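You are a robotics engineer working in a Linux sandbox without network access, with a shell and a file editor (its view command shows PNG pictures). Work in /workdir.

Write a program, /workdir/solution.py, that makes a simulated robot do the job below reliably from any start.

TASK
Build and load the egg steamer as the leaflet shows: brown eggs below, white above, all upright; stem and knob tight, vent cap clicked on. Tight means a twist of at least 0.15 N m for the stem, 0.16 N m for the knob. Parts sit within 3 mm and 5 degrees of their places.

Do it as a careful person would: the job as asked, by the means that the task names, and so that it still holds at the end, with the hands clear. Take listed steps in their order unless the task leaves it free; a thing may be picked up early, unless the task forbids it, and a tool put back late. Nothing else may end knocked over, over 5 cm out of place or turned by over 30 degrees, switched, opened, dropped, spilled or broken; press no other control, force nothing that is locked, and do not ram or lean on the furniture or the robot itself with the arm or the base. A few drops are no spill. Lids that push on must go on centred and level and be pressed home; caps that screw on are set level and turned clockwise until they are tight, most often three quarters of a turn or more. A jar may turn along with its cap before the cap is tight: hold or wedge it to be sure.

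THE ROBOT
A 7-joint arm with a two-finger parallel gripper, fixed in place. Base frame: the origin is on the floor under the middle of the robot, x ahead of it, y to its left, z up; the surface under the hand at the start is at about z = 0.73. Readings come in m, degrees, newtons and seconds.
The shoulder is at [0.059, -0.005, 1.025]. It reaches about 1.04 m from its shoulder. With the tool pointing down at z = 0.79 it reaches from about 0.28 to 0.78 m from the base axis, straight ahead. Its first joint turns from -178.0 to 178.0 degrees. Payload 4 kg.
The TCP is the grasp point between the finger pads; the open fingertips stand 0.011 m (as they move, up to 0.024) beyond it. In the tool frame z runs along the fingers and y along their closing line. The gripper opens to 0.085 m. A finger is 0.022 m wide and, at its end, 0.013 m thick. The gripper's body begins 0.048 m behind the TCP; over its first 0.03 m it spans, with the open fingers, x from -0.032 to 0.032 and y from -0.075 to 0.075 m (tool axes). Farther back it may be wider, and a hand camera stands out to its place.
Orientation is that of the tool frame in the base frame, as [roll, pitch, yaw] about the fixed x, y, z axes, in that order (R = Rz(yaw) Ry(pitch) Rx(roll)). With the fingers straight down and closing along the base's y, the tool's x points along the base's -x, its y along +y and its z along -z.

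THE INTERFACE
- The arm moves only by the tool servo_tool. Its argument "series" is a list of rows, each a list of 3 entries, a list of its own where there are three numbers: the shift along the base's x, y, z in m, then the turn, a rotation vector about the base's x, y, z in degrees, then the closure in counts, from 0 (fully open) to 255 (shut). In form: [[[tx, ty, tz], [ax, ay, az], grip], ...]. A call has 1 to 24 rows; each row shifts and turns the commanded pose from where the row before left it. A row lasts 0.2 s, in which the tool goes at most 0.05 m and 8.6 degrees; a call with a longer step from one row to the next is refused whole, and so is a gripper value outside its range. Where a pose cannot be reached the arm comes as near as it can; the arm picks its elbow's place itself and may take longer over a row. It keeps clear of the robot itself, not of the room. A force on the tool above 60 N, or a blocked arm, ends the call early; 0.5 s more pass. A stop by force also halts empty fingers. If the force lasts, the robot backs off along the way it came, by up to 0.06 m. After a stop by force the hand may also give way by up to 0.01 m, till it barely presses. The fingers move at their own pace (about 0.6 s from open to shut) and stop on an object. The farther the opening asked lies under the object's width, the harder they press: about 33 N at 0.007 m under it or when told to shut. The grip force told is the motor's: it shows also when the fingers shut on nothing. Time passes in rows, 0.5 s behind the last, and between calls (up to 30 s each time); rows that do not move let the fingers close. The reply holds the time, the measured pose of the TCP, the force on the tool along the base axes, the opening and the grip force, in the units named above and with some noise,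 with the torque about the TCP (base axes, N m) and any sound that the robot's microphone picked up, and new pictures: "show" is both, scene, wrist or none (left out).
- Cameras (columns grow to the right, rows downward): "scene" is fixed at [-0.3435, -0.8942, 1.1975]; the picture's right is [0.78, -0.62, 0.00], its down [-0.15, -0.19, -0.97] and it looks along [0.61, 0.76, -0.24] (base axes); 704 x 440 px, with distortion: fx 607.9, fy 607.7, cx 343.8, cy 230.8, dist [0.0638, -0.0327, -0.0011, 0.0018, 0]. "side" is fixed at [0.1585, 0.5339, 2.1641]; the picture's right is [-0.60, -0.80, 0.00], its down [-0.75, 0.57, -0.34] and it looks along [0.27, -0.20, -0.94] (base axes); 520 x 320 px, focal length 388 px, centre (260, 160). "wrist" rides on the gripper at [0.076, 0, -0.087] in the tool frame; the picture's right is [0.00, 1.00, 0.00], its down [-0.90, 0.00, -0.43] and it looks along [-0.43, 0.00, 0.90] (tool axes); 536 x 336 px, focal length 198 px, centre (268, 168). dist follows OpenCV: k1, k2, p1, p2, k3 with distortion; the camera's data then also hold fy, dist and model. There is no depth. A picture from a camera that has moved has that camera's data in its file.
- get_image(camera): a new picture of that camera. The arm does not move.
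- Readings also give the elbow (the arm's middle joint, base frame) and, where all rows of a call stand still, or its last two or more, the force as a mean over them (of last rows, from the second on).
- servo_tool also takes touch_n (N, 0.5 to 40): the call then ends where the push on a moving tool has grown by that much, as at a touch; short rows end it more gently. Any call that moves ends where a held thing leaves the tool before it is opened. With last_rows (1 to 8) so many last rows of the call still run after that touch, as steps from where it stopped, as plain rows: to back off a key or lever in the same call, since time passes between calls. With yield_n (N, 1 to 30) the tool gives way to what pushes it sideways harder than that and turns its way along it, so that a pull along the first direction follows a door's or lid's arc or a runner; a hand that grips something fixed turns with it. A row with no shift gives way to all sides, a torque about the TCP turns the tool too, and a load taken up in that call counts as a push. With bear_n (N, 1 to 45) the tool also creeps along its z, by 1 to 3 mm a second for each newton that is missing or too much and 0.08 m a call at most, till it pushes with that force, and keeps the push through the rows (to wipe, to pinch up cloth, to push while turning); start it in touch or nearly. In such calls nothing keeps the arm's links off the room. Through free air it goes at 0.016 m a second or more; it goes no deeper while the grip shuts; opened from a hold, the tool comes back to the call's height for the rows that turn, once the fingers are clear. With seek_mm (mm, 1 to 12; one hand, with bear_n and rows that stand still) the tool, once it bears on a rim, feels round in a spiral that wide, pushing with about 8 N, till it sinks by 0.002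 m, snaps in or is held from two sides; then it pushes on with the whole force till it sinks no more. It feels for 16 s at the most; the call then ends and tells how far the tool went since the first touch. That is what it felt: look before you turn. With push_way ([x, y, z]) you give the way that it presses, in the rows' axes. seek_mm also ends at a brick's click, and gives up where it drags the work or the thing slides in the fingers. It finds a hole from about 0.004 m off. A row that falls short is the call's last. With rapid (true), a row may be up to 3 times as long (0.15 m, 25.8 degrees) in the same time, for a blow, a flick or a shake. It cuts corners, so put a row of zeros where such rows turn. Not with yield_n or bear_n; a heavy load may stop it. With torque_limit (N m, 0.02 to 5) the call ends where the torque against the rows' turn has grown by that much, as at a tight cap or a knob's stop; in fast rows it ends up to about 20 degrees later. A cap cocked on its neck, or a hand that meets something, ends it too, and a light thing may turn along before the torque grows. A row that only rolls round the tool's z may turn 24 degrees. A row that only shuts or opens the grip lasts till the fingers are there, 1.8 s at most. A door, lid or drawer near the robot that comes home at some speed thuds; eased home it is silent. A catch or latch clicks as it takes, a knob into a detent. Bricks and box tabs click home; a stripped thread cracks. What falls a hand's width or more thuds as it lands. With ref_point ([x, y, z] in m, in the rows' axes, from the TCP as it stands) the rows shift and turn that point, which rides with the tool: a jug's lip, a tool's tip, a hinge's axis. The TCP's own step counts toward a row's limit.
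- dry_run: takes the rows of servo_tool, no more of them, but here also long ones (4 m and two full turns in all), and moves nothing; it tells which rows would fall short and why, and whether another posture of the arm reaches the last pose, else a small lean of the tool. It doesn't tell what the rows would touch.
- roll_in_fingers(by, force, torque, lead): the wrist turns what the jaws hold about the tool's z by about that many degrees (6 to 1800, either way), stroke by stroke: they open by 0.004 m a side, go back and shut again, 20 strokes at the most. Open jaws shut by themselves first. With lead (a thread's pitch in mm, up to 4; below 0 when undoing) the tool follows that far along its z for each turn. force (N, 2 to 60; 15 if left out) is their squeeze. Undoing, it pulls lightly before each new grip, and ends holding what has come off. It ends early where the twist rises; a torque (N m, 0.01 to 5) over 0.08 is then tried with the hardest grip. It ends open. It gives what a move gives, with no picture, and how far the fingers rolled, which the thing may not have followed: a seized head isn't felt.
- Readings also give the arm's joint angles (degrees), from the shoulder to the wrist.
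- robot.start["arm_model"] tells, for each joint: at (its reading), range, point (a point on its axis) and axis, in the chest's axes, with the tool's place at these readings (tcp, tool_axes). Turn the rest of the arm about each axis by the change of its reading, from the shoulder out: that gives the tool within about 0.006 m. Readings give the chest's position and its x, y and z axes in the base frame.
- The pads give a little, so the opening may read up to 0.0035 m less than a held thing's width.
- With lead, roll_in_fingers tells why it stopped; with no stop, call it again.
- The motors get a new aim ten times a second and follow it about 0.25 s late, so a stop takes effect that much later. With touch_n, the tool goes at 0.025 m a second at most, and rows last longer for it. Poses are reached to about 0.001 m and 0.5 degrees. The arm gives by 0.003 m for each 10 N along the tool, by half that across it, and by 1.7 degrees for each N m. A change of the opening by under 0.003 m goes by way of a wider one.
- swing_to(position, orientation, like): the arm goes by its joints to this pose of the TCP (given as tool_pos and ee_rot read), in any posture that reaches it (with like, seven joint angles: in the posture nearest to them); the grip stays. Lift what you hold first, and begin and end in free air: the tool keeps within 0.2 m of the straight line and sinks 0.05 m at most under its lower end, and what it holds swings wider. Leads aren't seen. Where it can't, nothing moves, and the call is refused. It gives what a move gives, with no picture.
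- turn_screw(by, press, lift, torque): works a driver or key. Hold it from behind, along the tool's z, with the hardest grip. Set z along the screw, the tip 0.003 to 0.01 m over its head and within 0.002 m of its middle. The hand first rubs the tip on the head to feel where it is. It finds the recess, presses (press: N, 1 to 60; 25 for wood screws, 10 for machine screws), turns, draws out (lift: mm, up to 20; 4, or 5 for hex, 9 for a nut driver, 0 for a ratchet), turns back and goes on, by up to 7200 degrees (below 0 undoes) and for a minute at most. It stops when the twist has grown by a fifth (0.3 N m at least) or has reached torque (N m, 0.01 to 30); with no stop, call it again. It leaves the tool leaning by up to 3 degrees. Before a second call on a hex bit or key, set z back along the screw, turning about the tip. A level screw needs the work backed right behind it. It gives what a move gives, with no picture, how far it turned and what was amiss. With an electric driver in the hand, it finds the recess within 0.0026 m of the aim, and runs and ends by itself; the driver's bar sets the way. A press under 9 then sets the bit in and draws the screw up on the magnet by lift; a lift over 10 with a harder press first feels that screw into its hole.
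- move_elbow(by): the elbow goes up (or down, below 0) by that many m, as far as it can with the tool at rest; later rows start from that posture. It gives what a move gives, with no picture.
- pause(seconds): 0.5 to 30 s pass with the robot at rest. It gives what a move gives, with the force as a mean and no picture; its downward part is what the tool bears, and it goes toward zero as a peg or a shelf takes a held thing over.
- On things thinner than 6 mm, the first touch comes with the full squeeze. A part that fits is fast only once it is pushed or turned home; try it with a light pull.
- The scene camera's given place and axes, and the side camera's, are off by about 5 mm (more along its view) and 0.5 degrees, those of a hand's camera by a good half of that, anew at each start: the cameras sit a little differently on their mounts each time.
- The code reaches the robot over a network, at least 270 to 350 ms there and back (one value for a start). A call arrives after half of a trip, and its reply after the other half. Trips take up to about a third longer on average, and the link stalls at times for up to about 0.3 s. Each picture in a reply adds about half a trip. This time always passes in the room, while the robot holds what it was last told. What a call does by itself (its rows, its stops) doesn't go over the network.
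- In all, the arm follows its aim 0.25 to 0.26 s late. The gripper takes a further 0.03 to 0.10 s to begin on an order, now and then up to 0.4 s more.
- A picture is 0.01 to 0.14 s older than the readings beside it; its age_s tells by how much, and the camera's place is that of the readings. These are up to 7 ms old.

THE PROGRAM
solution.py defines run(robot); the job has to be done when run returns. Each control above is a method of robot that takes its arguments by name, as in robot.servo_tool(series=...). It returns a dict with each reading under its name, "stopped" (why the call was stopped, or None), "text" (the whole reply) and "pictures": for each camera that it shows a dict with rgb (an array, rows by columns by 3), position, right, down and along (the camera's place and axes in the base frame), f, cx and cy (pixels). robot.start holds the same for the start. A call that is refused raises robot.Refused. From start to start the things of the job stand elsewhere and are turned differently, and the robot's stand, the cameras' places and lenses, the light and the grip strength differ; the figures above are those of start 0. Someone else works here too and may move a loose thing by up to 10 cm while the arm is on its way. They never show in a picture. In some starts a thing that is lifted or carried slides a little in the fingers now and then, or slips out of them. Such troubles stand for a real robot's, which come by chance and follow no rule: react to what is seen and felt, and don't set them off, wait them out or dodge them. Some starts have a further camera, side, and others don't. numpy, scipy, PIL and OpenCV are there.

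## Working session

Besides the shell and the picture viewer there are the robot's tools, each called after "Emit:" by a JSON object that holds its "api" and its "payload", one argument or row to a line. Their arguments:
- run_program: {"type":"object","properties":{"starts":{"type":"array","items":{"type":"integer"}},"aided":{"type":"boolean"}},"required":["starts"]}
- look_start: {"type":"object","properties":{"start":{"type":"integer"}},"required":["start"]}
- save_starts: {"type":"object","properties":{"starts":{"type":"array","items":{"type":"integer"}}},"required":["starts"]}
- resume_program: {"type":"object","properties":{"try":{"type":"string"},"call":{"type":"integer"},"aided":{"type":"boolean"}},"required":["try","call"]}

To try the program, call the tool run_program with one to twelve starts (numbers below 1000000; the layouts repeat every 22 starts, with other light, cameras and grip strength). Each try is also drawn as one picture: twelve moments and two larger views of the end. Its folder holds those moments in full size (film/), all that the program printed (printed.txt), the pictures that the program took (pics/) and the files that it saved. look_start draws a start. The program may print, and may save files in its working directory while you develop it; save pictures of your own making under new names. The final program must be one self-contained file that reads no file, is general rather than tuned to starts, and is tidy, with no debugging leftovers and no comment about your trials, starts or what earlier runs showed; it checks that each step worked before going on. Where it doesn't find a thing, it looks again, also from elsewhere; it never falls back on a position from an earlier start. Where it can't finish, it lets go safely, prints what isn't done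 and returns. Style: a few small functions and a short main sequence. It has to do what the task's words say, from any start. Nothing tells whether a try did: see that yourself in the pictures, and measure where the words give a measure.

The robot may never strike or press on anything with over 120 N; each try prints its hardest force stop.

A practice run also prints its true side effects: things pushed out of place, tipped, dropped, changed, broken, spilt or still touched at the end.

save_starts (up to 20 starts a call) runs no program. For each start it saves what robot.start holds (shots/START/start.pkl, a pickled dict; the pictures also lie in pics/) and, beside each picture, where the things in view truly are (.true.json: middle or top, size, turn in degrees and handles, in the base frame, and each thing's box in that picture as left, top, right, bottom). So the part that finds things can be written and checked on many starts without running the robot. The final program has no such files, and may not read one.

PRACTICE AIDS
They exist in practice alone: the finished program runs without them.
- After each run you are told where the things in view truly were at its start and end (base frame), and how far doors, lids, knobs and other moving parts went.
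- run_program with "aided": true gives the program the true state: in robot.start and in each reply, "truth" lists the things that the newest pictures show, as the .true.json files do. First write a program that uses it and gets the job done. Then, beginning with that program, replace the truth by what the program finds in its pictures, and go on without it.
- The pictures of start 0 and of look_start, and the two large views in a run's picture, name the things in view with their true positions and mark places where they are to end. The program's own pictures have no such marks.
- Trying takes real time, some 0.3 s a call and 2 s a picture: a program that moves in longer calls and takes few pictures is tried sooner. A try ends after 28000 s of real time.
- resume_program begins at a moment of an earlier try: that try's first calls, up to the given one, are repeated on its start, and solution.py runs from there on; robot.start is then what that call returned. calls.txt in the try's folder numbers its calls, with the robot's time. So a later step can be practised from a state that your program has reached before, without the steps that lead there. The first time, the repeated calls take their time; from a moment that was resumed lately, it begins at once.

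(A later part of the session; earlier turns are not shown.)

```bash
cd /workdir && cat src/job.py
```

```text
# ---------------------------------------------------------------- handling

CEILING = 0.185   # over the table: nothing that stands on it reaches this high
LIFT = 0.06       # the upright part of every approach
SLANT = 55        # degrees between the fingers and a part up to which it can be set on
SPARE = 0.016     # how much wider than a thing the fingers open


def limit(cost):
    """Leaves small costs as they are and makes those over 1 prohibitive."""
    return cost + 100 * max(cost - 1, 0)


def adopt(things, measured):
    for thing, new in zip(things, measured):
        thing.pos, thing.axes = new.pos, new.axes
    return True


class Cell:
    """The arm, what it holds and what is known of the table."""

    def __init__(self, robot):
        self.arm, self.camera = Arm(robot), Camera()
        self.things, self.built, self.overview = [], [], []
        self.held = self.in_hand = self.source = None

    def loose(self, kind):
        return [thing for thing in self.things if thing.kind is kind and thing not in self.built]

    def besides(self, things):
        return [other for other in self.things if other not in things and other is not self.held]

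    def base(self):
        """The uppermost large part of the steamer."""
        return [thing for thing in self.built if thing.kind in LARGE][-1]

    def group(self, thing):
        """The thing and those that are seen to move with it."""
        if thing not in self.built:
            return [thing]
        rest = self.built[self.built.index(self.base()):] if self.base().kind is DOME else self.built
        return [thing] + [other for other in rest if other is not thing]

    def carried(self):
        """The held thing where the hand now has it."""
        arm, thing = self.arm, self.held
        if arm.reply["finger_force"] < 3:
            raise Trouble(f"the {thing.kind.name} has left the fingers")
        thing.pos, thing.axes = arm.pos + arm.axes @ self.in_hand.pos, arm.axes @ self.in_hand.axes
        return thing

    def picture(self):
        arm = self.arm
        picture = arm.robot.get_image(camera="wrist")["pictures"]["wrist"]
        return View(picture, self.camera, [arm.pos + piece @ arm.axes.T for piece in finger_pieces(arm.width)])

    # ---- free travel

    def cruise(self):
        """The height of the TCP at which hand and load clear everything."""
        top = max([self.camera.table + CEILING] + [thing.pos[2] + CEILING for thing in self.built if thing.kind is DOME])
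        return top + (self.held.kind.grip[1] + 0.04 if self.held else 0.025)

    def raised(self, pos, axes):
        """The place at cruising height behind the tool."""
        return pos + axes[:, 2] * min((self.cruise() - pos[2]) / axes[2, 2], 0)

    def travel(self, pos, axes):
        """Up, across and down along the tool's axis to a pose in free air."""
        arm = self.arm
        start, end = (self.raised(arm.pos, arm.axes), arm.axes), (self.raised(pos, axes), axes)
        arm.move(route((arm.pos, arm.axes), start) + route(start, end))
        if abs(arm.reply["joint angles"][2]) > 40 or np.linalg.norm(arm.pos - end[0]) > 0.03:
            arm.swing(*end)
        arm.go(pos, axes)

    def withdraw(self):
        self.arm.go(self.arm.pos + LIFT * UP, within=0.02)

    def look(self, target, heading, side):
        """A picture with the target to one side, the camera turned by `heading` from outward."""
        height, poses = max(self.cruise(), target[2] + 0.12), []
        for tilt in range(0, 45, 10):
            axes = hand_axes(azimuth(target) + heading, tilt, azimuth(target))
            ray, pos = axes @ [-0.1, side, 1.0], target - axes @ CAMERA
            poses.append((pos + ray * (height - pos[2]) / ray[2], axes, tilt / 200))
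        pos, axes, _ = min(poses, key=lambda pose: strain(*pose[:2]) + pose[2])
        self.travel(pos, axes)
        return self.picture().past([self.carried()] if self.held else [])

    # ---- finding things

    def find(self, kind, views, known, least, middle=(0.2, 0.0), extent=0.9):
        """Loose things of this kind besides the known ones: on the table or, for eggs, on the upper rack."""
        heights, found = [self.camera.table + (0.026 if kind in EGGS else 0)], []
        if kind in EGGS:
            heights += [seats(rack)[0][2] for rack in self.built if rack.kind is RACK][1:]
        for height in heights:
            model = Thing(kind, np.append(middle, height), np.eye(3))
            found += [things[0] for things in search([model], views, known + found, extent, least)]
        return found

    def missing(self):
        return [kind for kind in LARGE + SMALL for _ in range(kind.count - sum(thing.kind is kind for thing in self.things))]

    def stock_up(self, views):
        for kind in dict.fromkeys(self.missing()):
            self.things += self.find(kind, views, self.besides([]), kind.seen)[:self.missing().count(kind)]

    def hunt(self):
        """Looks over the work area, from one place after another, until every thing is known."""
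        angles = [azimuth(thing.pos) for thing in self.things]
        angles, self.overview = np.linspace(min(angles) - 5, max(angles) + 5, 5), []
        for radius, height, tilt in ((0.5, 0.35, 25), (0.42, 0.26, 8), (0.64, 0.33, 25)):
            angles = angles[::-1]
            for angle in angles:
                self.travel(radius * level(angle) + [*SHOULDER[:2], self.camera.table + height], hand_axes(angle, tilt))
                self.overview.append(self.picture())
            self.stock_up(self.overview)
            if not self.missing():
                return
        raise Trouble("not found: " + ", ".join(kind.name for kind in self.missing()))

    def survey(self):
        """Finds the table's colour and height, the camera's true mount and all the parts."""
        arm, camera, views, self.things = self.arm, self.camera, [], []
        arm.go(np.append(arm.pos[:2], max(arm.pos[2], 1.06)))
        for angle in np.arange(75.0, -76.0, -30.0):
            arm.swing(0.45 * level(angle) + [*SHOULDER[:2], 1.15], hand_axes(angle, 27))
            views.append(self.picture())
        racks = self.find(RACK, views, [], RACK.seen / 2)
        if not racks:
            raise Trouble("no rack in sight")
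        rack = min(racks[:2], key=lambda thing: np.hypot(*thing.pos[:2]))
        views += [self.look(rack.pos, *place) for place in ((-90, -0.4), (-90, 0.4), (0, 0), (90, -0.4), (90, 0.4))]
        quality, (rack,) = fit([rack], views, [0.01, 0.01, 0.01, 0, 0, 5], (), (8, 5, 3, 2, 1.5, 1.5), camera)
        if quality < 0.7:
            raise Trouble("the camera could not be checked against a rack")
        around = [sample(view.rgb, view.project(rack.place(lathe((0.1, 0))))) for view in views[-5:]]
        camera.table, camera.table_colour = rack.pos[2], np.median(np.vstack(around), 0)
        for view in views:
            view.sort_colours()
        self.stock_up(views)
        self.hunt()
        self.overview += views
        self.built = self.loose(PAN)

    def measure(self, things, views, loose, lenience=1.0):
        """Fits the things, as one body, near where they were; tells whether they were seen there."""
        quality, fitted = fit(things, views, loose, self.besides(things))
        return quality > lenience * min(thing.kind.seen for thing in things) and adopt(things, fitted)

    def update(self, thing, views):
        """Finds the thing where it was or else nearby; tells whether it was seen."""
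        group = self.group(thing)
        if self.measure(group, views, looseness(thing.kind)):
            return True
        known, least = self.besides(group), min(part.kind.seen for part in group)
        if thing in self.built:
            found = search(group, views, known, 0.15, least)
        else:
            found = [[other] for other in self.find(thing.kind, views, known, least, thing.pos[:2], 0.15)]
        return bool(found) and adopt(group, found[0])

    def locate(self, thing):
        """Finds the thing and its neighbours anew from close by; returns the views."""
        sides, views = (0.9, -0.9) if self.held and self.held.kind in (RACK, DOME) else (0.4, -0.4), []
        for heading in (0, 70, -70):
            views += [self.look(thing.centre(), heading, side) for side in sides]
            if self.update(thing, views):
                for other in self.besides(self.built + [thing]):
                    if other.gap(thing.pos) < 0.15 and all(view.shows(other) for view in views):
                        self.update(other, views)
                return views
        if thing not in self.built:
            self.things.remove(thing)
        raise Trouble(f"the {thing.kind.name} is not to be seen")

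    def tell_ends(self, thing):
        """Looks at a lying part from both ends to learn which of them is its foot."""
        heading = wrap(bearing(thing.axes[:, 2]) + 90 - azimuth(thing.pos), 180)
        views = [self.look(thing.centre(), heading, side) for side in (0.8, -0.8)]
        self.update(thing, views)
        other = Thing(thing.kind, 2 * thing.centre() - thing.pos, thing.axes * [1, -1, -1])
        light = [sum(sample(view.rgb, view.project(way.place(way.kind.mark * UP[None]))).sum() for view in views)
                 for way in (thing, other)]
        if light[1] < light[0]:
            adopt([thing], [other])
        return views

    def confirm(self, thing, views):
        """A last look before the hand goes down: at how the held thing sits, and whether this one has stayed."""
        view, group, before = self.picture(), self.group(thing), thing.pos
        if self.held:
            self.check_hold(view)
            view = view.past([self.carried()])
        if not self.measure(group, [view], looseness(thing.kind, 0.002, 1), 0.75) or np.linalg.norm(thing.pos - before) > 0.004:
            raise Trouble(f"the {thing.kind.name} is not where it was")
        self.measure(group, views + [view], looseness(thing.kind, 0.003, 4))
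        if thing.kind is RACK and thing in self.built:
            self.measure([thing], views + [view], looseness(RACK, 0.001, 1))

    def check_hold(self, view):
        """Measures how the thing now sits between the fingers, in which it may have slid."""
        thing, arm, best = self.carried(), self.arm, 0.4
        for slide in box((0, 0.007, -0.007), (0,), (0, 0.007, -0.007, 0.014)):
            guess = moved([thing], arm.axes @ slide, np.eye(3))
            quality, (seen,) = fit(guess, [view], [0.002, 0.0005, 0.002, 2, 3, 1], (), (12, 8, 5, 3, 2, 1.5), frame=arm.axes)
            if quality > best:
                best, self.in_hand = quality + 0.1, Thing(thing.kind, (seen.pos - arm.pos) @ arm.axes, arm.axes.T @ seen.axes)
            best = max(best, 0.5)

    # ---- picking and placing

    def awkward(self, pos, axes, points, obstacles):
        """The cost of a low pose: the arm's strain on the way there and how near the hand comes to things."""
        hand = pos + points @ axes.T
        gap = min([thing.gap(hand).min() for thing in obstacles] + [1.0])
        reach = max(strain(p, axes) for p in (pos, pos + LIFT * UP, self.raised(pos + LIFT * UP, axes)))
        return limit(reach) + limit(max(0.016 - gap, 0) ** 2 / 0.012**2)

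    def obstacles(self, thing, pos):
        """What the hand must keep clear of with the thing at `pos`; what lies right under that does not count."""
        return [other for other in self.besides([thing]) if other.gap(pos) < 0.2
                and (other.kind in EGGS or np.linalg.norm((other.pos - pos)[:2]) > 0.01)]

    def plan_grasp(self, thing, views):
        """The way of the hand that suits the arm, the neighbours and whatever else is seen to stand there."""
        points, axis = hand_points(thing.kind.grip[0] + SPARE), thing.axes[:, 2]
        obstacles, plans = self.obstacles(thing, thing.pos), []
        for heading in bearing(axis) + np.arange(0.0, 360.0, 10.0):
            for tilt in range(-40, 41, 10):
                axes = hand_axes(heading, tilt)
                pos = grasp_point(thing, axes)
                slant = between(axes[:, 2], -axis)
                cost = (tilt / 60) ** 2 + (slant / 60) ** 2 + 40 * (axes[:, 1] @ axis) ** 2
                cost += 10 * (slant > SLANT and thing.kind not in EGGS)
                plans.append((cost + self.awkward(pos, axes, points, obstacles), pos, axes))
        plans = sorted(plans, key=lambda plan: plan[0])[:80]

        def clutter(pos, axes):
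            low = pos + points @ axes.T
            flat, seen = share(self.overview + views, "flat", low[np.argsort(low[:, 2])[:200]])
            return 5 * np.mean((seen > 0.9) & (flat * seen < 0.9))

        if np.linalg.norm((thing.pos - self.base().pos)[:2]) > 0.1:
            plans = [(cost + clutter(pos, axes), pos, axes) for cost, pos, axes in plans]
        cost, _, axes = min(plans, key=lambda plan: plan[0])
        if cost > 40:
            raise Trouble(f"there is no room to take the {thing.kind.name}")
        return axes

    def reach(self, thing, axes, views):
        """Brings the open fingers round the thing."""
        arm = self.arm
        arm.fingers(thing.kind.grip[0] + SPARE)
        self.travel(grasp_point(thing, axes) + LIFT * UP, axes)
        self.confirm(thing, views)
        pos = grasp_point(thing, arm.axes)
        if arm.feel(pos + 0.003 * UP, 5):
            raise Trouble(f"the hand met something at the {thing.kind.name}")
        arm.settle(pos)

    def clasp(self, kind, squeeze=0.008):
        arm = self.arm
        arm.fingers(kind.grip[0] - (0.0045 if kind in EGGS else squeeze))
        if arm.reply["finger_force"] < 5 or abs(arm.width - kind.grip[0]) > 0.004:
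            raise Trouble(f"the fingers did not get the {kind.name}")

    def fetch(self, kind):
        """Takes a loose thing of this kind into the hand, unless one is there already."""
        if self.held:
            return self.carried()
        if not self.loose(kind):
            self.hunt()
        arm, thing = self.arm, min(self.loose(kind), key=lambda thing: np.hypot(*thing.pos[:2]) - (thing.tilt() > 15))
        views = self.locate(thing)
        if kind not in EGGS and thing.tilt() > 45:
            views += self.tell_ends(thing)
        self.reach(thing, self.plan_grasp(thing, views), views)
        self.clasp(kind)
        self.held, self.source = thing, (arm.pos, arm.axes)
        self.in_hand = Thing(kind, (thing.pos - arm.pos) @ arm.axes, arm.axes.T @ thing.axes)
        self.in_hand.pos -= self.in_hand.place(kind.grip[1] * UP) * [0, 1, 0]
        arm.go(arm.pos + LIFT * UP)
        if kind not in EGGS and between(arm.axes[:, 2], -self.carried().axes[:, 2]) > SLANT:
            self.put_back(-90 * np.sign(wrap(bearing(arm.axes[:, 0]) - azimuth(arm.pos))))
            raise Trouble(f"the {kind.name} had to be turned for a better grip")
        return self.carried()

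    def upright(self, yaw, part=1.0):
        """Axes of the hand that stand the held thing upright, or a part of the way, and turn it to `yaw`."""
        thing = self.carried()
        lean = spin(part * turn_onto(thing.axes[:, 2], UP))
        return spin((yaw - bearing((lean @ thing.axes)[:, 0])) * UP) @ lean @ self.arm.axes

    def plan_place(self, seats, yaws, parts=(1.0,)):
        """The best of the seats for the held thing, the way of the hand there and how much of its tilt that undoes."""
        thing, plans = self.carried(), []
        points = hand_points(thing.kind.grip[0] + SPARE)
        for index, seat in enumerate(seats):
            obstacles = self.obstacles(thing, seat)
            for part in parts:
                for yaw in yaws:
                    axes, left = self.upright(yaw, part), (1 - part) * thing.tilt()
                    cost = (left > 0) + left / 20 + max(between(axes[:, 2], -UP) - (43 if thing.kind in EGGS else SLANT), 0)
                    cost += np.linalg.norm(turn_of(axes @ self.arm.axes.T)) / 1000
                    if thing.kind is WHITE:   # it is hard to see against the floor
                        cost += 0.5 * max(axes[:, 0] @ level(azimuth(seat)), 0)
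                    cost += self.awkward(seat - axes @ self.in_hand.pos, axes, points, obstacles)
                    plans.append((cost, index, axes, part))
        cost, *plan = min(plans, key=lambda plan: plan[0])
        if cost > 40:
            raise Trouble(f"there is no room to set the {thing.kind.name} down")
        return plan

    def release(self):
        self.arm.fingers(self.carried().kind.grip[0] + SPARE)
        self.held = None

    def recover(self):
        """Gets the hand clear after a step has failed, and looks for what has fallen from it."""
        arm, fallen = self.arm, None
        if self.held and arm.reply["finger_force"] < 3:
            fallen, self.held = self.held, None
        if not self.held:
            arm.fingers(min(arm.width + 0.01, 0.085))
        if arm.pos[2] < self.cruise() - 0.02:
            self.withdraw()
        if fallen:
            fallen.pos = np.append(arm.pos[:2], self.camera.table - 0.03)
            self.locate(fallen)

    def put_back(self, turn=0.0):
        """Sets the held thing down where it came from."""
        pos, axes = self.source
        self.travel(pos + LIFT * UP, spin(turn * UP) @ axes)
        self.arm.feel(pos - 0.01 * UP, 3, 0.002)
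        self.release()
        self.withdraw()

    def stand_clear(self):
        """Leaves the hand empty and above everything."""
        if self.held:
            self.put_back()
        self.recover()
        self.arm.go(self.raised(self.arm.pos, self.arm.axes), within=0.03)


# ---------------------------------------------------------------- the steps of the leaflet

DRAG = 1.3   # degrees by which tightening turns a rack along


def set_on(cell, kind, top, seat):
    """Lowers a part over the steamer's middle from the height `top` to the height `seat` over its base part."""
    arm, base, pan = cell.arm, cell.base(), cell.built[0]
    views = cell.locate(base)
    thing = cell.fetch(kind)
    _, axes, _ = cell.plan_place([base.place(seat * UP)], bearing(pan.axes[:, 0]) + np.arange(0.0, 360.0, kind.period or 15))
    spot = base.place((top + 0.03) * UP) - axes @ cell.in_hand.pos
    if kind in (RACK, DOME):
        spot = cell.raised(spot, axes)
        beside = [spot + side * (spot[2] + 0.09 - base.pos[2]) * axes[:, 1] for side in (0.7, -0.7)]
        spot = min(beside, key=lambda pos: limit(strain(pos, axes)) + np.linalg.norm(pos - arm.pos))
    cell.travel(spot, axes)
    cell.confirm(base, views)
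    yaw = bearing(cell.carried().axes[:, 0])
    axes = cell.upright(yaw + wrap(bearing(pan.axes[:, 0]) + DRAG - yaw, kind.period) if kind.period else yaw)
    if kind in (RACK, DOME):
        arm.go(np.append((base.pos - axes @ cell.in_hand.pos)[:2], spot[2]), axes)
    arm.go(base.place((top + 0.006) * UP) - axes @ cell.in_hand.pos, axes)
    arm.settle(base.place((top + 0.003) * UP), cell.in_hand.pos)
    lower(cell, base.pos[2] + seat)
    cell.release()
    thing.pos, thing.axes = base.place(seat * UP), spin(bearing(thing.axes[:, 0]) * UP)
    cell.built.append(thing)
    cell.withdraw()


def lower(cell, height):
    """Lowers the held part until it rests at this height; where it catches, pushes lightly and then feels round."""
    arm = cell.arm
    for remedy in ({}, {}, dict(seek_mm=3), None):
        if not arm.feel(arm.pos - (cell.carried().pos[2] - height + 0.012) * UP, 3, 0.0015):
            break
        if abs(cell.carried().pos[2] - height) > 0.003:
            cell.check_hold(cell.picture())
        if abs(cell.carried().pos[2] - height) < 0.003:
            return
        if remedy is not None:
            arm.stay(3, bear_n=8, push_way=[0, 0, -1], **remedy)
            arm.move([(arm.pos + 0.003 * UP, arm.axes)])
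    raise Trouble(f"the {cell.held.kind.name} did not come to rest in its place")


def inspect(cell):
    """Measures the steamer from all round; returns the views."""
    base = cell.base()
    views = [cell.look(base.pos, heading, side) for heading in (-60, 60) for side in (0.5, -0.5)]
    if not cell.update(base, views):
        raise Trouble("the steamer is not to be seen")
    for thing in (cell.built[0], base):
        cell.measure([thing], views, [0.001, 0.001, 0, 0, 0, 3])
    return views


def align(cell):
    """Turns the rack that was set on last until its holes lie toward the pan's handles as the leaflet shows."""
    arm, pan, rack = cell.arm, cell.built[0], cell.base()
    for allowed in (1.3, 1.3, 1.6, 2.0, 2.5):
        views = inspect(cell)
        turn = wrap(bearing(pan.axes[:, 0]) + DRAG - bearing(rack.axes[:, 0]), RACK.period)
        if abs(turn) < allowed:
            return
        cell.reach(rack, hand_axes(azimuth(rack.pos)), views)
        cell.clasp(RACK)
        arm.go(arm.pos, spin(turn * UP) @ arm.axes)
        rack.axes = spin(turn * UP) @ rack.axes
        arm.fingers(RACK.grip[0] + SPARE)
        cell.withdraw()
    raise Trouble("the rack does not stay in line with the pan")


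def tighten(cell, torque):
    """Runs the part that was set on last down its thread, then twists it tight while pressing the pan onto the table."""
    arm, part = cell.arm, cell.built[-1]
    cell.reach(part, hand_axes(azimuth(part.pos)), cell.locate(cell.base()))
    for _ in range(5):
        if arm.read(arm.robot.roll_in_fingers(by=1800, force=15, torque=0.08, lead=1.25)):
            cell.clasp(part.kind, 0.012)
            arm.stay(3, bear_n=9)
            stopped = arm.follow([(arm.pos, spin(-angle * UP) @ arm.axes) for angle in range(1, 25)], torque_limit=torque)
            arm.fingers(part.kind.grip[0] + SPARE)
            if stopped and "torque" in stopped:
                part.pos = cell.base().place(0.022 * UP)
                cell.withdraw()
                inspect(cell)
                return
            torque = max(torque - 0.02, 0.19)
    raise Trouble(f"the {part.kind.name} did not get tight")


def seats(rack):
    return [rack.place(hole + 0.0138 * UP) for hole in HOLES]


def seat_egg(cell, kind):
    """Sets an egg into a free hole of the upper rack so far, as upright as the hand can."""
    arm, rack = cell.arm, cell.base()
    views = cell.locate(rack)
    egg = cell.fetch(kind)
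    free = [k for k, seat in enumerate(seats(rack)) if all(other.gap(seat) > 0.01 for other in cell.besides([]))]
    parts = (1.0, 0.9, 0.8, 0.7, 0.6, 0.5, 0.4) if egg.tilt() > 15 else (1.0,)
    index, axes, part = cell.plan_place([seats(rack)[k] for k in free], np.arange(0.0, 360.0, 15.0), parts)
    cell.travel(seats(rack)[free[index]] + LIFT * UP - axes @ cell.in_hand.pos, axes)
    cell.confirm(rack, views)
    if part == 1.0:
        axes = cell.upright(bearing(cell.carried().axes[:, 0]))
    lean = axes @ cell.in_hand.axes[:, 2]
    seat = seats(rack)[free[index]] + 0.0046 * lean[2] * lean * [1, 1, 0]
    arm.go(seat + 0.02 * UP - axes @ cell.in_hand.pos, axes)
    if not arm.feel(seat + 0.005 * UP - arm.axes @ cell.in_hand.pos, 3, 0.002):
        arm.settle(seat + 0.003 * UP, cell.in_hand.pos)
    if not arm.feel(arm.pos - 0.012 * UP, 2, 0.0006) or np.linalg.norm(cell.carried().pos - seat) > 0.007:
        cell.check_hold(cell.picture())
        raise Trouble(f"the {kind.name} did not come to rest in its hole")
    cell.release()
    if part == 1.0:
        cell.built.append(egg)
    cell.withdraw()


def load_eggs(cell, kind):
    """Fills the upper rack so far with eggs, and sets those anew that do not stand upright in their holes."""
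    def eggs():
        return [thing for thing in cell.built if thing.kind is kind]

    for allowed in (4.5, 4.5, 4.5, 5.0, 5.5, 6.0):
        for _ in range(8):
            if len(eggs()) < kind.count:
                attempt(cell, seat_egg, kind)
        views = inspect(cell)
        for egg in eggs():
            seen = cell.measure([egg], views, looseness(kind, 0.003))
            if not seen or egg.tilt() > allowed or min(np.linalg.norm(egg.pos - seat) for seat in seats(cell.base())) > 0.003:
                cell.built.remove(egg)
        if len(eggs()) == kind.count:
            return
    raise Trouble(f"the {kind.name}s do not all stand upright")


def press_cap(cell):
    """Presses the cap home with the shut fingertips; if it is not heard to snap, tries it with a light pull."""
    arm, cap = cell.arm, cell.built[-1]
    axes, top = hand_axes(azimuth(cap.pos)), cap.place((0.015 + fingertip(0.0)) * UP)
    cell.travel(top + 0.03 * UP, axes)
    arm.fingers(0.0)
    arm.settle(top + 0.004 * UP)
    if not arm.feel(top - 0.012 * UP, 22, 0.0007) or abs(arm.pos[2] - top[2]) > 0.005:
        raise Trouble("the vent cap is not on the dome")
    cell.withdraw()
    if "snap" not in arm.heard:
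        cell.reach(cap, axes, [])
        cell.clasp(CAP)
        start, before = arm.pos, arm.force()
        arm.feel(start + 0.003 * UP, 8, 0.0005)
        pull = before - arm.force()
        arm.feel(start - 0.002 * UP, 5, 0.0005)
        arm.fingers(CAP.grip[0] + SPARE)
        cell.withdraw()
        if pull < 1.2:
            raise Trouble("the vent cap has not clicked on")


STEPS = [
    ("finding the parts", Cell.survey),
    ("lower rack", set_on, RACK, 0.054, 0.02),
    ("lining up the lower rack", align),
    ("stem", set_on, STEM, 0.034, 0.026),
    ("tightening the stem", tighten, 0.24),
    ("brown eggs", load_eggs, BROWN),
    ("upper rack", set_on, RACK, 0.1, 0.067),
    ("lining up the upper rack", align),
    ("knob", set_on, KNOB, 0.033, 0.029),
    ("tightening the knob", tighten, 0.21),
    ("white eggs", load_eggs, WHITE),
    ("dome", set_on, DOME, 0.049, -0.065),
    ("vent cap", set_on, CAP, 0.16, 0.1535),
    ("pressing the vent cap home", press_cap),
]


def attempt(cell, step, *details):
    """Does a step; where it fails, gets the hand clear and tries again."""
    for failures in range(5):
        try:
            if failures:
                cell.recover()
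            return step(cell, *details)
        except (Trouble, cell.arm.robot.Refused) as trouble:
            print(f"Setback: {trouble}")
    raise Trouble("a step kept failing")


def run(robot):
    cell, todo = Cell(robot), list(STEPS)
    with suppress(Trouble):
        while todo:
            attempt(cell, *todo[0][1:])
            todo.pop(0)
    if todo:
        print("Not done:", ", ".join(step[0] for step in todo))
    with suppress(Trouble):
        attempt(cell, Cell.stand_clear)
```

```bash
cd /workdir && cat src/shapes.py src/vision.py
```

```text
# ---------------------------------------------------------------- the parts and the hand

def lathe(*profile, at=(0, 0, 0)):
    """Points on a round body, from the (radius, height) pairs of its profile."""
    ring = level(np.arange(0, 360, 7.5))
    return np.vstack([radius * ring + height * UP + at for radius, height in profile])


def box(xs, ys, zs):
    return np.array([[x, y, z] for x in xs for y in ys for z in zs])


@dataclass(eq=False)
class Kind:
    """A kind of part. Heights are over its foot; an egg's are over its widest ring."""
    name: str
    colour: str
    count: int
    patch: tuple        # radius and height of the patch of that colour
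    bodies: list        # the convex pieces whose outline is seen
    bulk: list          # what the hand must keep clear of: radius, bottom, top, rounding
    grip: tuple = ()    # width, height of the grasp, lowest height of the fingertips
    holes: list = ()
    extras: list = ()   # pieces that hide things but whose outline is not sought
    period: int = 0     # the turn after which it looks the same, if it isn't round
    mark: float = 0.002  # the height of a dark spot on its axis: a bore or a stud
    seen: float = 0.5   # the least share of its outline that must fit for it to count as seen


HOLES = [0.054 * level(angle) + 0.003 * UP for angle in (45.0, 135.0, 225.0, 315.0)]
EGG = lathe(*[(np.cos(a) * (0.0214 - 0.0018 * np.sin(a)), 0.0023 + 0.028 * np.sin(a))
              for a in np.radians(np.linspace(-90, 90, 25))])
HANDLES = [box((side * 0.098, side * 0.1215), (-0.0244, 0.0244), (0.021, 0.026)) for side in (1, -1)]
PAN = Kind("pan", "steel", 1, (0.1, 0.03), [lathe((0.08, 0), (0.0999, 0.0342))] + HANDLES,
           [(0.012, 0, 0.054, 0)], period=180, seen=0.33)
RACK = Kind("rack", "yellow", 2, (0.084, 0.003), [lathe((0.084, 0.003))], [(0.013, 0, 0.022, 0)],
            (0.026, 0.015, 0.005), [lathe((0.0184, 0), at=hole) for hole in HOLES], period=90)
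STEM = Kind("stem", "black", 1, (0.011, 0.022), [lathe((0.0105, 0.001), (0.0105, 0.045))],
            [(0.011, 0, 0.045, 0), (0.004, 0, 0.078, 0)], (0.022, 0.031, 0.008),
            extras=[lathe((0.003, 0.045), (0.003, 0.078))], mark=0.06)
KNOB = Kind("knob", "red", 1, (0.014, 0.011), [lathe((0.0137, 0.001), (0.0137, 0.0195))],
            [(0.014, 0, 0.021, 0)], (0.028, 0.013, 0.004))
CAP = Kind("vent cap", "green", 1, (0.015, 0.008), [lathe((0.0151, 0.001), (0.0151, 0.0135))],
           [(0.015, 0, 0.015, 0)], (0.03, 0.01, 0.003))
DOME = Kind("dome", "black", 1, (0.015, 0.142), [lathe((0.0156, 0.13), (0.0156, 0.152))],
            [(0.093, -0.1, 0.13, 0.04), (0.016, 0, 0.16, 0)], (0.0314, 0.144, 0.132),
            extras=[lathe((0.093, 0), (0.093, 0.09), (0.06, 0.125), (0.0156, 0.152))])
BROWN, WHITE = EGGS = [Kind(f"{colour} egg", colour, 4, (0.0215, 0.002), [EGG], [(0.022, -0.026, 0.031, 0.021)],
                            (0.0426, 0, -0.0105)) for colour in ("brown", "white")]
LARGE, SMALL = (RACK, PAN, DOME), (STEM, KNOB, CAP, BROWN, WHITE)


@dataclass(eq=False)
class Thing:
    kind: Kind
    pos: np.ndarray
    axes: np.ndarray

    def place(self, points):
        return self.pos + points @ self.axes.T

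    def centre(self):
        return self.place(self.kind.bodies[0].mean(0))

    def tilt(self):
        return between(self.axes[:, 2], UP)

    def gap(self, points):
        """How far the points are from this thing."""
        own = (points - self.pos) @ self.axes
        out, height = np.hypot(own[..., 0], own[..., 1]), own[..., 2]
        gaps = [np.hypot(np.maximum(out - radius + rounding, 0),
                         np.maximum(abs(height - (top + bottom) / 2) - (top - bottom) / 2 + rounding, 0)) - rounding
                for radius, bottom, top, rounding in self.kind.bulk]
        if self.kind is PAN:
            gaps.append(np.hypot(np.maximum(abs(out - 0.097) - 0.003, 0), np.maximum(height - 0.035, 0)))
            gaps.append(np.linalg.norm(np.maximum(abs(abs(own) - [0.11, 0, 0]) - [0.012, 0.025, 0.028], 0), axis=-1))
        return np.min(gaps, 0)


def moved(things, shift, turn):
    """Copies of the things, turned as one body about the first one's origin and shifted."""
    pivot = things[0].pos
    return [Thing(thing.kind, pivot + shift + turn @ (thing.pos - pivot), turn @ thing.axes) for thing in things]


def fingertip(width):
    """How far the fingertips stand beyond the TCP at this opening."""
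    return np.sqrt(0.057**2 - (width / 2 - 0.0052) ** 2) - 0.0325


def finger_pieces(width):
    """The fingers and the palm as convex pieces in the tool's frame."""
    tip, half = fingertip(width), width / 2
    pieces = [box((-0.032, 0.032), (-0.045, 0.045), (-0.057, -0.078))]
    for side in (1, -1):
        pad = box((-0.011, 0.011), (side * half, side * (half + 0.013)), (tip, tip - 0.038))
        knuckle = box((-0.014, 0.014), (side * half, side * (half + 0.03)), (tip - 0.047,))
        root = box((-0.02, 0.02), (side * 0.01, side * (0.06 + width / 5.5)), (-0.06,))
        pieces += [pad, np.vstack([pad[1::2], knuckle, root])]
    return pieces


def hand_points(width):
    """Points all over the gripper, its camera and the wrist, in the tool's frame."""
    pieces = finger_pieces(width) + [box((0.03, 0.095), (-0.045, 0.045), (-0.078, -0.115)),
                                     box((-0.04, 0.04), (-0.04, 0.04), (-0.09, -0.2))]
    points = np.vstack([(a + (b - a) * part) for piece in pieces for a in piece for b in piece for part in (0.25, 0.5)])
    return points[np.unique((points / 0.008).round(), axis=0, return_index=True)[1]]


def grasp_point(thing, axes):
    """Where the TCP goes so that the pads hold the thing and their tips stay over what it stands on."""
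    width, height, floor = thing.kind.grip
    if thing.tilt() > 45 and thing.kind not in EGGS:
        floor = height - width / 2 + 0.002
    slant = np.radians(min(max(between(axes[:, 2], -UP), between(axes[:, 2], -thing.axes[:, 2])), 40))
    depth = min(0.015, (height - floor - 0.011 * np.sin(slant)) / np.cos(slant))
    return thing.place(height * UP) - axes[:, 2] * (fingertip(width) - depth)


# ---------------------------------------------------------------- seeing

class Camera:
    """What is learnt about the hand camera and the table during the job."""

    def __init__(self):
        self.shift, self.turn = np.zeros(3), np.zeros(3)
        self.table, self.table_colour = 0.73, np.ones(3, np.float32)


class View:
    """One picture of the hand camera."""

    def __init__(self, picture, camera, hidden=()):
        self.camera, self.rgb = camera, picture["rgb"].astype(np.float32)
        self.pos = np.array(picture["position"])
        self.axes = Rotation.from_matrix(np.array([picture[k] for k in ("right", "down", "along")]).T).as_matrix()
        self.focal, self.centre = picture["f"], np.array([picture["cx"], picture["cy"]]) - 0.5
        self.clear = self.cover(hidden)
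        self.sort_colours()

    def project(self, points):
        own = ((points - self.pos) @ self.axes - self.camera.shift) @ spin(self.camera.turn)
        return self.centre + self.focal * own[..., :2] / np.maximum(own[..., 2:], 0.005)

    def cover(self, pieces):
        """1 where the picture is clear of these convex pieces, else 0."""
        clear = np.ones(self.rgb.shape[:2], np.uint8)
        for points in pieces:
            cv2.fillConvexPoly(clear, cv2.convexHull(self.project(points).round().astype(np.int32)), 0)
        return cv2.erode(clear, np.ones((7, 7), np.uint8)).astype(np.float32)

    def past(self, things):
        """This view without what the things hide."""
        view = copy(self)
        view.clear = self.clear * self.cover([thing.place(piece) for thing in things
                                              for piece in [thing.kind.bodies[0], *thing.kind.extras]])
        return view

    def in_front(self, thing, things):
        """Those of the things that may hide a part of this one: the higher ones, and nearer ones as high."""
        def before(there, here):
            nearer = np.linalg.norm(there - self.pos) < np.linalg.norm(here - self.pos)
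            return np.linalg.norm(there - here) < 0.2 and there[2] - here[2] > (-0.008 if nearer else 0.008)

        return [other for other in things if other.kind is not PAN and before(other.centre(), thing.centre())]

    def shows(self, thing):
        return sample(self.clear, self.project(thing.place(thing.kind.bodies[0]))).mean() > 0.4

    def sort_colours(self):
        red, green, blue = cv2.split((cv2.GaussianBlur(self.rgb, (0, 0), 0.7) + 4) / (self.camera.table_colour + 4))
        warm, cold = np.log(red / green), np.log(blue / green)
        table = (abs(warm + 0.01) < 0.06) & (abs(cold + 0.02) < 0.08) & (green > 0.36)
        light = green / (np.median(green[table]) if table.sum() > 3000 else 1.0)
        grey = (np.hypot(warm - 0.11, cold - 0.07) < 0.11) & (warm + 0.5 * cold > 0.075) | (self.rgb.min(2) > 225)
        colours = dict(
            flat=table | (cold < -0.65) | (cold > 0.25) & (warm < -0.15) & (warm > -0.6),
            steel=grey, white=grey * np.where(light > 0.9, 1.0, 0.5), black=(light < 0.33) & (cold < 0.3) | grey & (light < 0.6),
            yellow=(cold < -0.35) & (warm > 0.1) & (warm < 0.3 - 0.15 * cold),
            brown=(cold < -0.06) & (cold > -0.75) & (warm > 0.3 - 0.15 * cold) & (warm < 0.6),
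            red=(warm > 0.35) & (cold > -0.05) | (warm > 0.6), green=(warm < -0.15) & (cold < -0.1))
        self.colours = {name: mask.astype(np.float16) for name, mask in colours.items()}


def sample(image, pixels):
    """The image's values at an array of pixel places; 0 outside it."""
    grid = pixels.astype(np.float32).reshape(len(pixels), -1, 2)
    values = cv2.remap(image.astype(np.float32, copy=False), grid, None, cv2.INTER_LINEAR)
    return values.reshape(pixels.shape[:-1] + image.shape[2:])


def share(views, colour, points):
    """For each point: the share of the views in which it has this colour, and how many views show it."""
    seen = hits = 0.0
    for view in views:
        pixels = view.project(points)
        clear = sample(view.clear, pixels)
        seen, hits = seen + clear, hits + clear * sample(view.colours[colour], pixels)
    return hits / np.maximum(seen, 1e-3), seen


def outline(view, thing):
    """Points of the thing's own frame along its outline in this view, with the outward normals in the picture."""
    points, normals = [], []
    for piece, sign in [(p, 1) for p in thing.kind.bodies] + [(p, -1) for p in thing.kind.holes]:
        pixels = view.project(thing.place(piece))
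        hull = cv2.convexHull(pixels.astype(np.float32), returnPoints=False)[:, 0]
        hull = np.append(hull, hull[0])
        sides = np.diff(pixels[hull], axis=0)
        ends = np.append(0, np.cumsum(np.linalg.norm(sides, axis=1)))
        marks = np.linspace(0, ends[-1], int(np.clip(ends[-1] / 2, 16, 150)), endpoint=False)
        points.append(np.stack([np.interp(marks, ends, piece[hull, k]) for k in range(3)], 1))
        normals.append(sign * unit(sides[np.searchsorted(ends, marks, "right") - 1, ::-1] * [1, -1]))
    return np.vstack(points), np.vstack(normals)


def find_edges(view, thing, reach):
    """Looks across the thing's outline for the edge of its colour, up to `reach` pixels either way."""
    points, normals = outline(view, thing)
    pixels = view.project(thing.place(points))
    steps = np.arange(-reach - 2.5, reach + 2.6, 0.5)
    lines = pixels[:, None] + normals[:, None] * steps[:, None]
    shown = (sample(view.clear, lines)[:, 3:-3].min(1) > 0.99) & (thing.place(points)[:, 2] > thing.pos[2] - 0.012)
    rgb = sample(view.rgb, lines)
    own = sample(view.colours[thing.kind.colour], lines)
    if thing.kind is PAN:
        own = np.maximum(own, sample(view.colours["black"], lines))
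    jump = np.linalg.norm(rgb[:, 6:-2] - rgb[:, 2:-6], axis=2)
    inside, outside = np.maximum(own[:, :-8], own[:, 2:-6]), own[:, 8:]
    peaks = (jump[:, 1:-1] > jump[:, :-2]) & (jump[:, 1:-1] >= jump[:, 2:])
    score = peaks * (np.sqrt(jump) * (0.2 + inside) * (1.05 - outside))[:, 1:-1]
    rows, best = np.arange(len(score)), score.argmax(1)
    a, b, c = (jump[rows, best + k] for k in range(3))
    offset = steps[best + 5] + 0.25 * (a - c) / np.minimum(a - 2 * b + c, -1e-6)
    found = shown & (score[rows, best] > 1.5) & (b > 9)
    return points[found], normals[found], (pixels + normals * offset[:, None])[found], shown.sum()


def fit(things, views, loose, around=(), reaches=(5, 3, 2, 1.5), camera=None, frame=np.eye(3)):
    """Moves the things, as one body, onto their edges in the views.

    Returns the share of their visible outline that then lies on an edge, and the moved things.
    `loose` tells how far they may be off: along the frame's x, y, z in m and about them in degrees.
    The things `around` may hide them. With `camera`, the camera's mount is fitted too.
    """
    spread = np.append(loose, [0.003] * 3 + [0.4] * 3 if camera else [])
    state, mount = np.zeros(len(spread)), camera and (camera.shift, camera.turn)
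    sights = [(view.past(view.in_front(thing, [*things, *around])), index)
              for view in views for index, thing in enumerate(things)]

    def changed(state):
        change = state * spread
        if camera:
            camera.shift, camera.turn = mount[0] + change[6:9], mount[1] + change[9:]
        return moved(things, frame @ change[:3], spin(frame @ change[3:6]))

    def misses(state):
        now = changed(state)
        return np.concatenate([((view.project(now[index].place(points)) - pixels) * normals).sum(1)
                               for (view, index), (points, normals, pixels, _) in zip(sights, edges)])

    for reach in reaches:
        edges = [find_edges(view, changed(state)[index], reach) for view, index in sights]
        slopes = np.stack([misses(state + step) - misses(state - step) for step in 0.01 * np.eye(len(state))], 1) / 0.02
        for _ in range(4):
            miss = misses(state)
            weighted = slopes.T / (1 + (miss / (0.25 * reach)) ** 2) / 0.8**2
            state = state - np.linalg.solve(weighted @ slopes + np.eye(len(state)), weighted @ miss + state)
    return np.exp(-(misses(state) / 0.7) ** 2).sum() / max(sum(edge[3] for edge in edges), 20), changed(state)


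def blobs(kind, views, middle, extent):
    """Places within `extent` of `middle`, and as high, where the views agree on the patch of such a thing."""
    cell, (radius, height) = 0.004, kind.patch
    steps = np.arange(-extent, extent, cell)
    grid = np.stack(np.meshgrid(middle[0] + steps, middle[1] + steps, middle[2]), -1)[:, :, 0]
    part, seen = share(views, kind.colour, grid + height * UP)
    part, seen = part.astype(np.float32), (seen > 0.9).astype(np.float32)
    size = int((radius + 0.024) / cell)
    apart = np.hypot(*np.mgrid[-size:size + 1, -size:size + 1]) * cell

    def mean(area):
        area = area.astype(np.float32)
        return cv2.filter2D(part * seen, -1, area) / np.maximum(cv2.filter2D(seen, -1, area), 0.5 * area.sum())

    score = mean(apart < max(0.7 * radius, radius - 0.005)) - mean(abs(apart - radius - 0.016) < 0.006)
    peaks = (score > 0.25) & (score >= cv2.dilate(score, (apart < radius + 0.01).astype(np.uint8)))
    return grid[peaks][np.argsort(-score[peaks])][:40 if kind.colour == "black" else kind.count + 6]


def looseness(kind, shift=0.01, turn=10):
    """How far a thing that rests on something may be off: along x, y, z and about them."""
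    return [shift, shift, 0.004, turn, turn, turn] if kind in EGGS else [shift, shift, 0.001, 0, 0, turn]


def lying(kind, spot, heading):
    """A thing that has fallen over where it stood."""
    axes, body = spin(90 * level(heading)), kind.bodies[0]
    height = kind.grip[0] / 2 + min(body[:, 2].min(), 0)
    return Thing(kind, spot + height * UP - axes @ body.mean(0), axes)


def examine(model, views, spot, around):
    """How well the things of the model explain the views when the first one is at `spot`, and those things."""
    kind, period = model[0].kind, max(thing.kind.period for thing in model)
    guesses = [moved(model, spot - model[0].pos, spin(turn * UP)) for turn in np.arange(0.0, period or 1, 15)]
    views = sorted((view for view in views if view.shows(guesses[0][0])), key=lambda v: np.linalg.norm(v.pos - spot))[:5]
    if len(views) < 2 or np.hypot(*spot[:2]) > 1.05:
        return 0.0, None
    fits = [fit(guess, views, looseness(kind), around) for guess in guesses]
    if kind in SMALL and len(model) == 1 and (fits[0][0] < 0.75 or fits[0][1][0].tilt() > 12):
        fits += [fit([lying(kind, spot, heading)], views, looseness(kind, turn=20), around)
                 for heading in np.arange(0.0, 360.0, 60.0)]
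    return max(fits, key=lambda result: result[0])


def search(model, views, known, extent, least):
    """Copies of the model that the views show within `extent` of it besides the known things, the surest first."""
    spots, found = blobs(model[0].kind, views, model[0].pos, extent), []
    for quality, things in sorted((examine(model, views, spot, known) for spot in spots), key=lambda result: -result[0]):
        if quality > least and all(other.gap(things[0].centre()) > 0.002 for other in known + [f[0] for f in found]):
            found.append(things)
    return found
```

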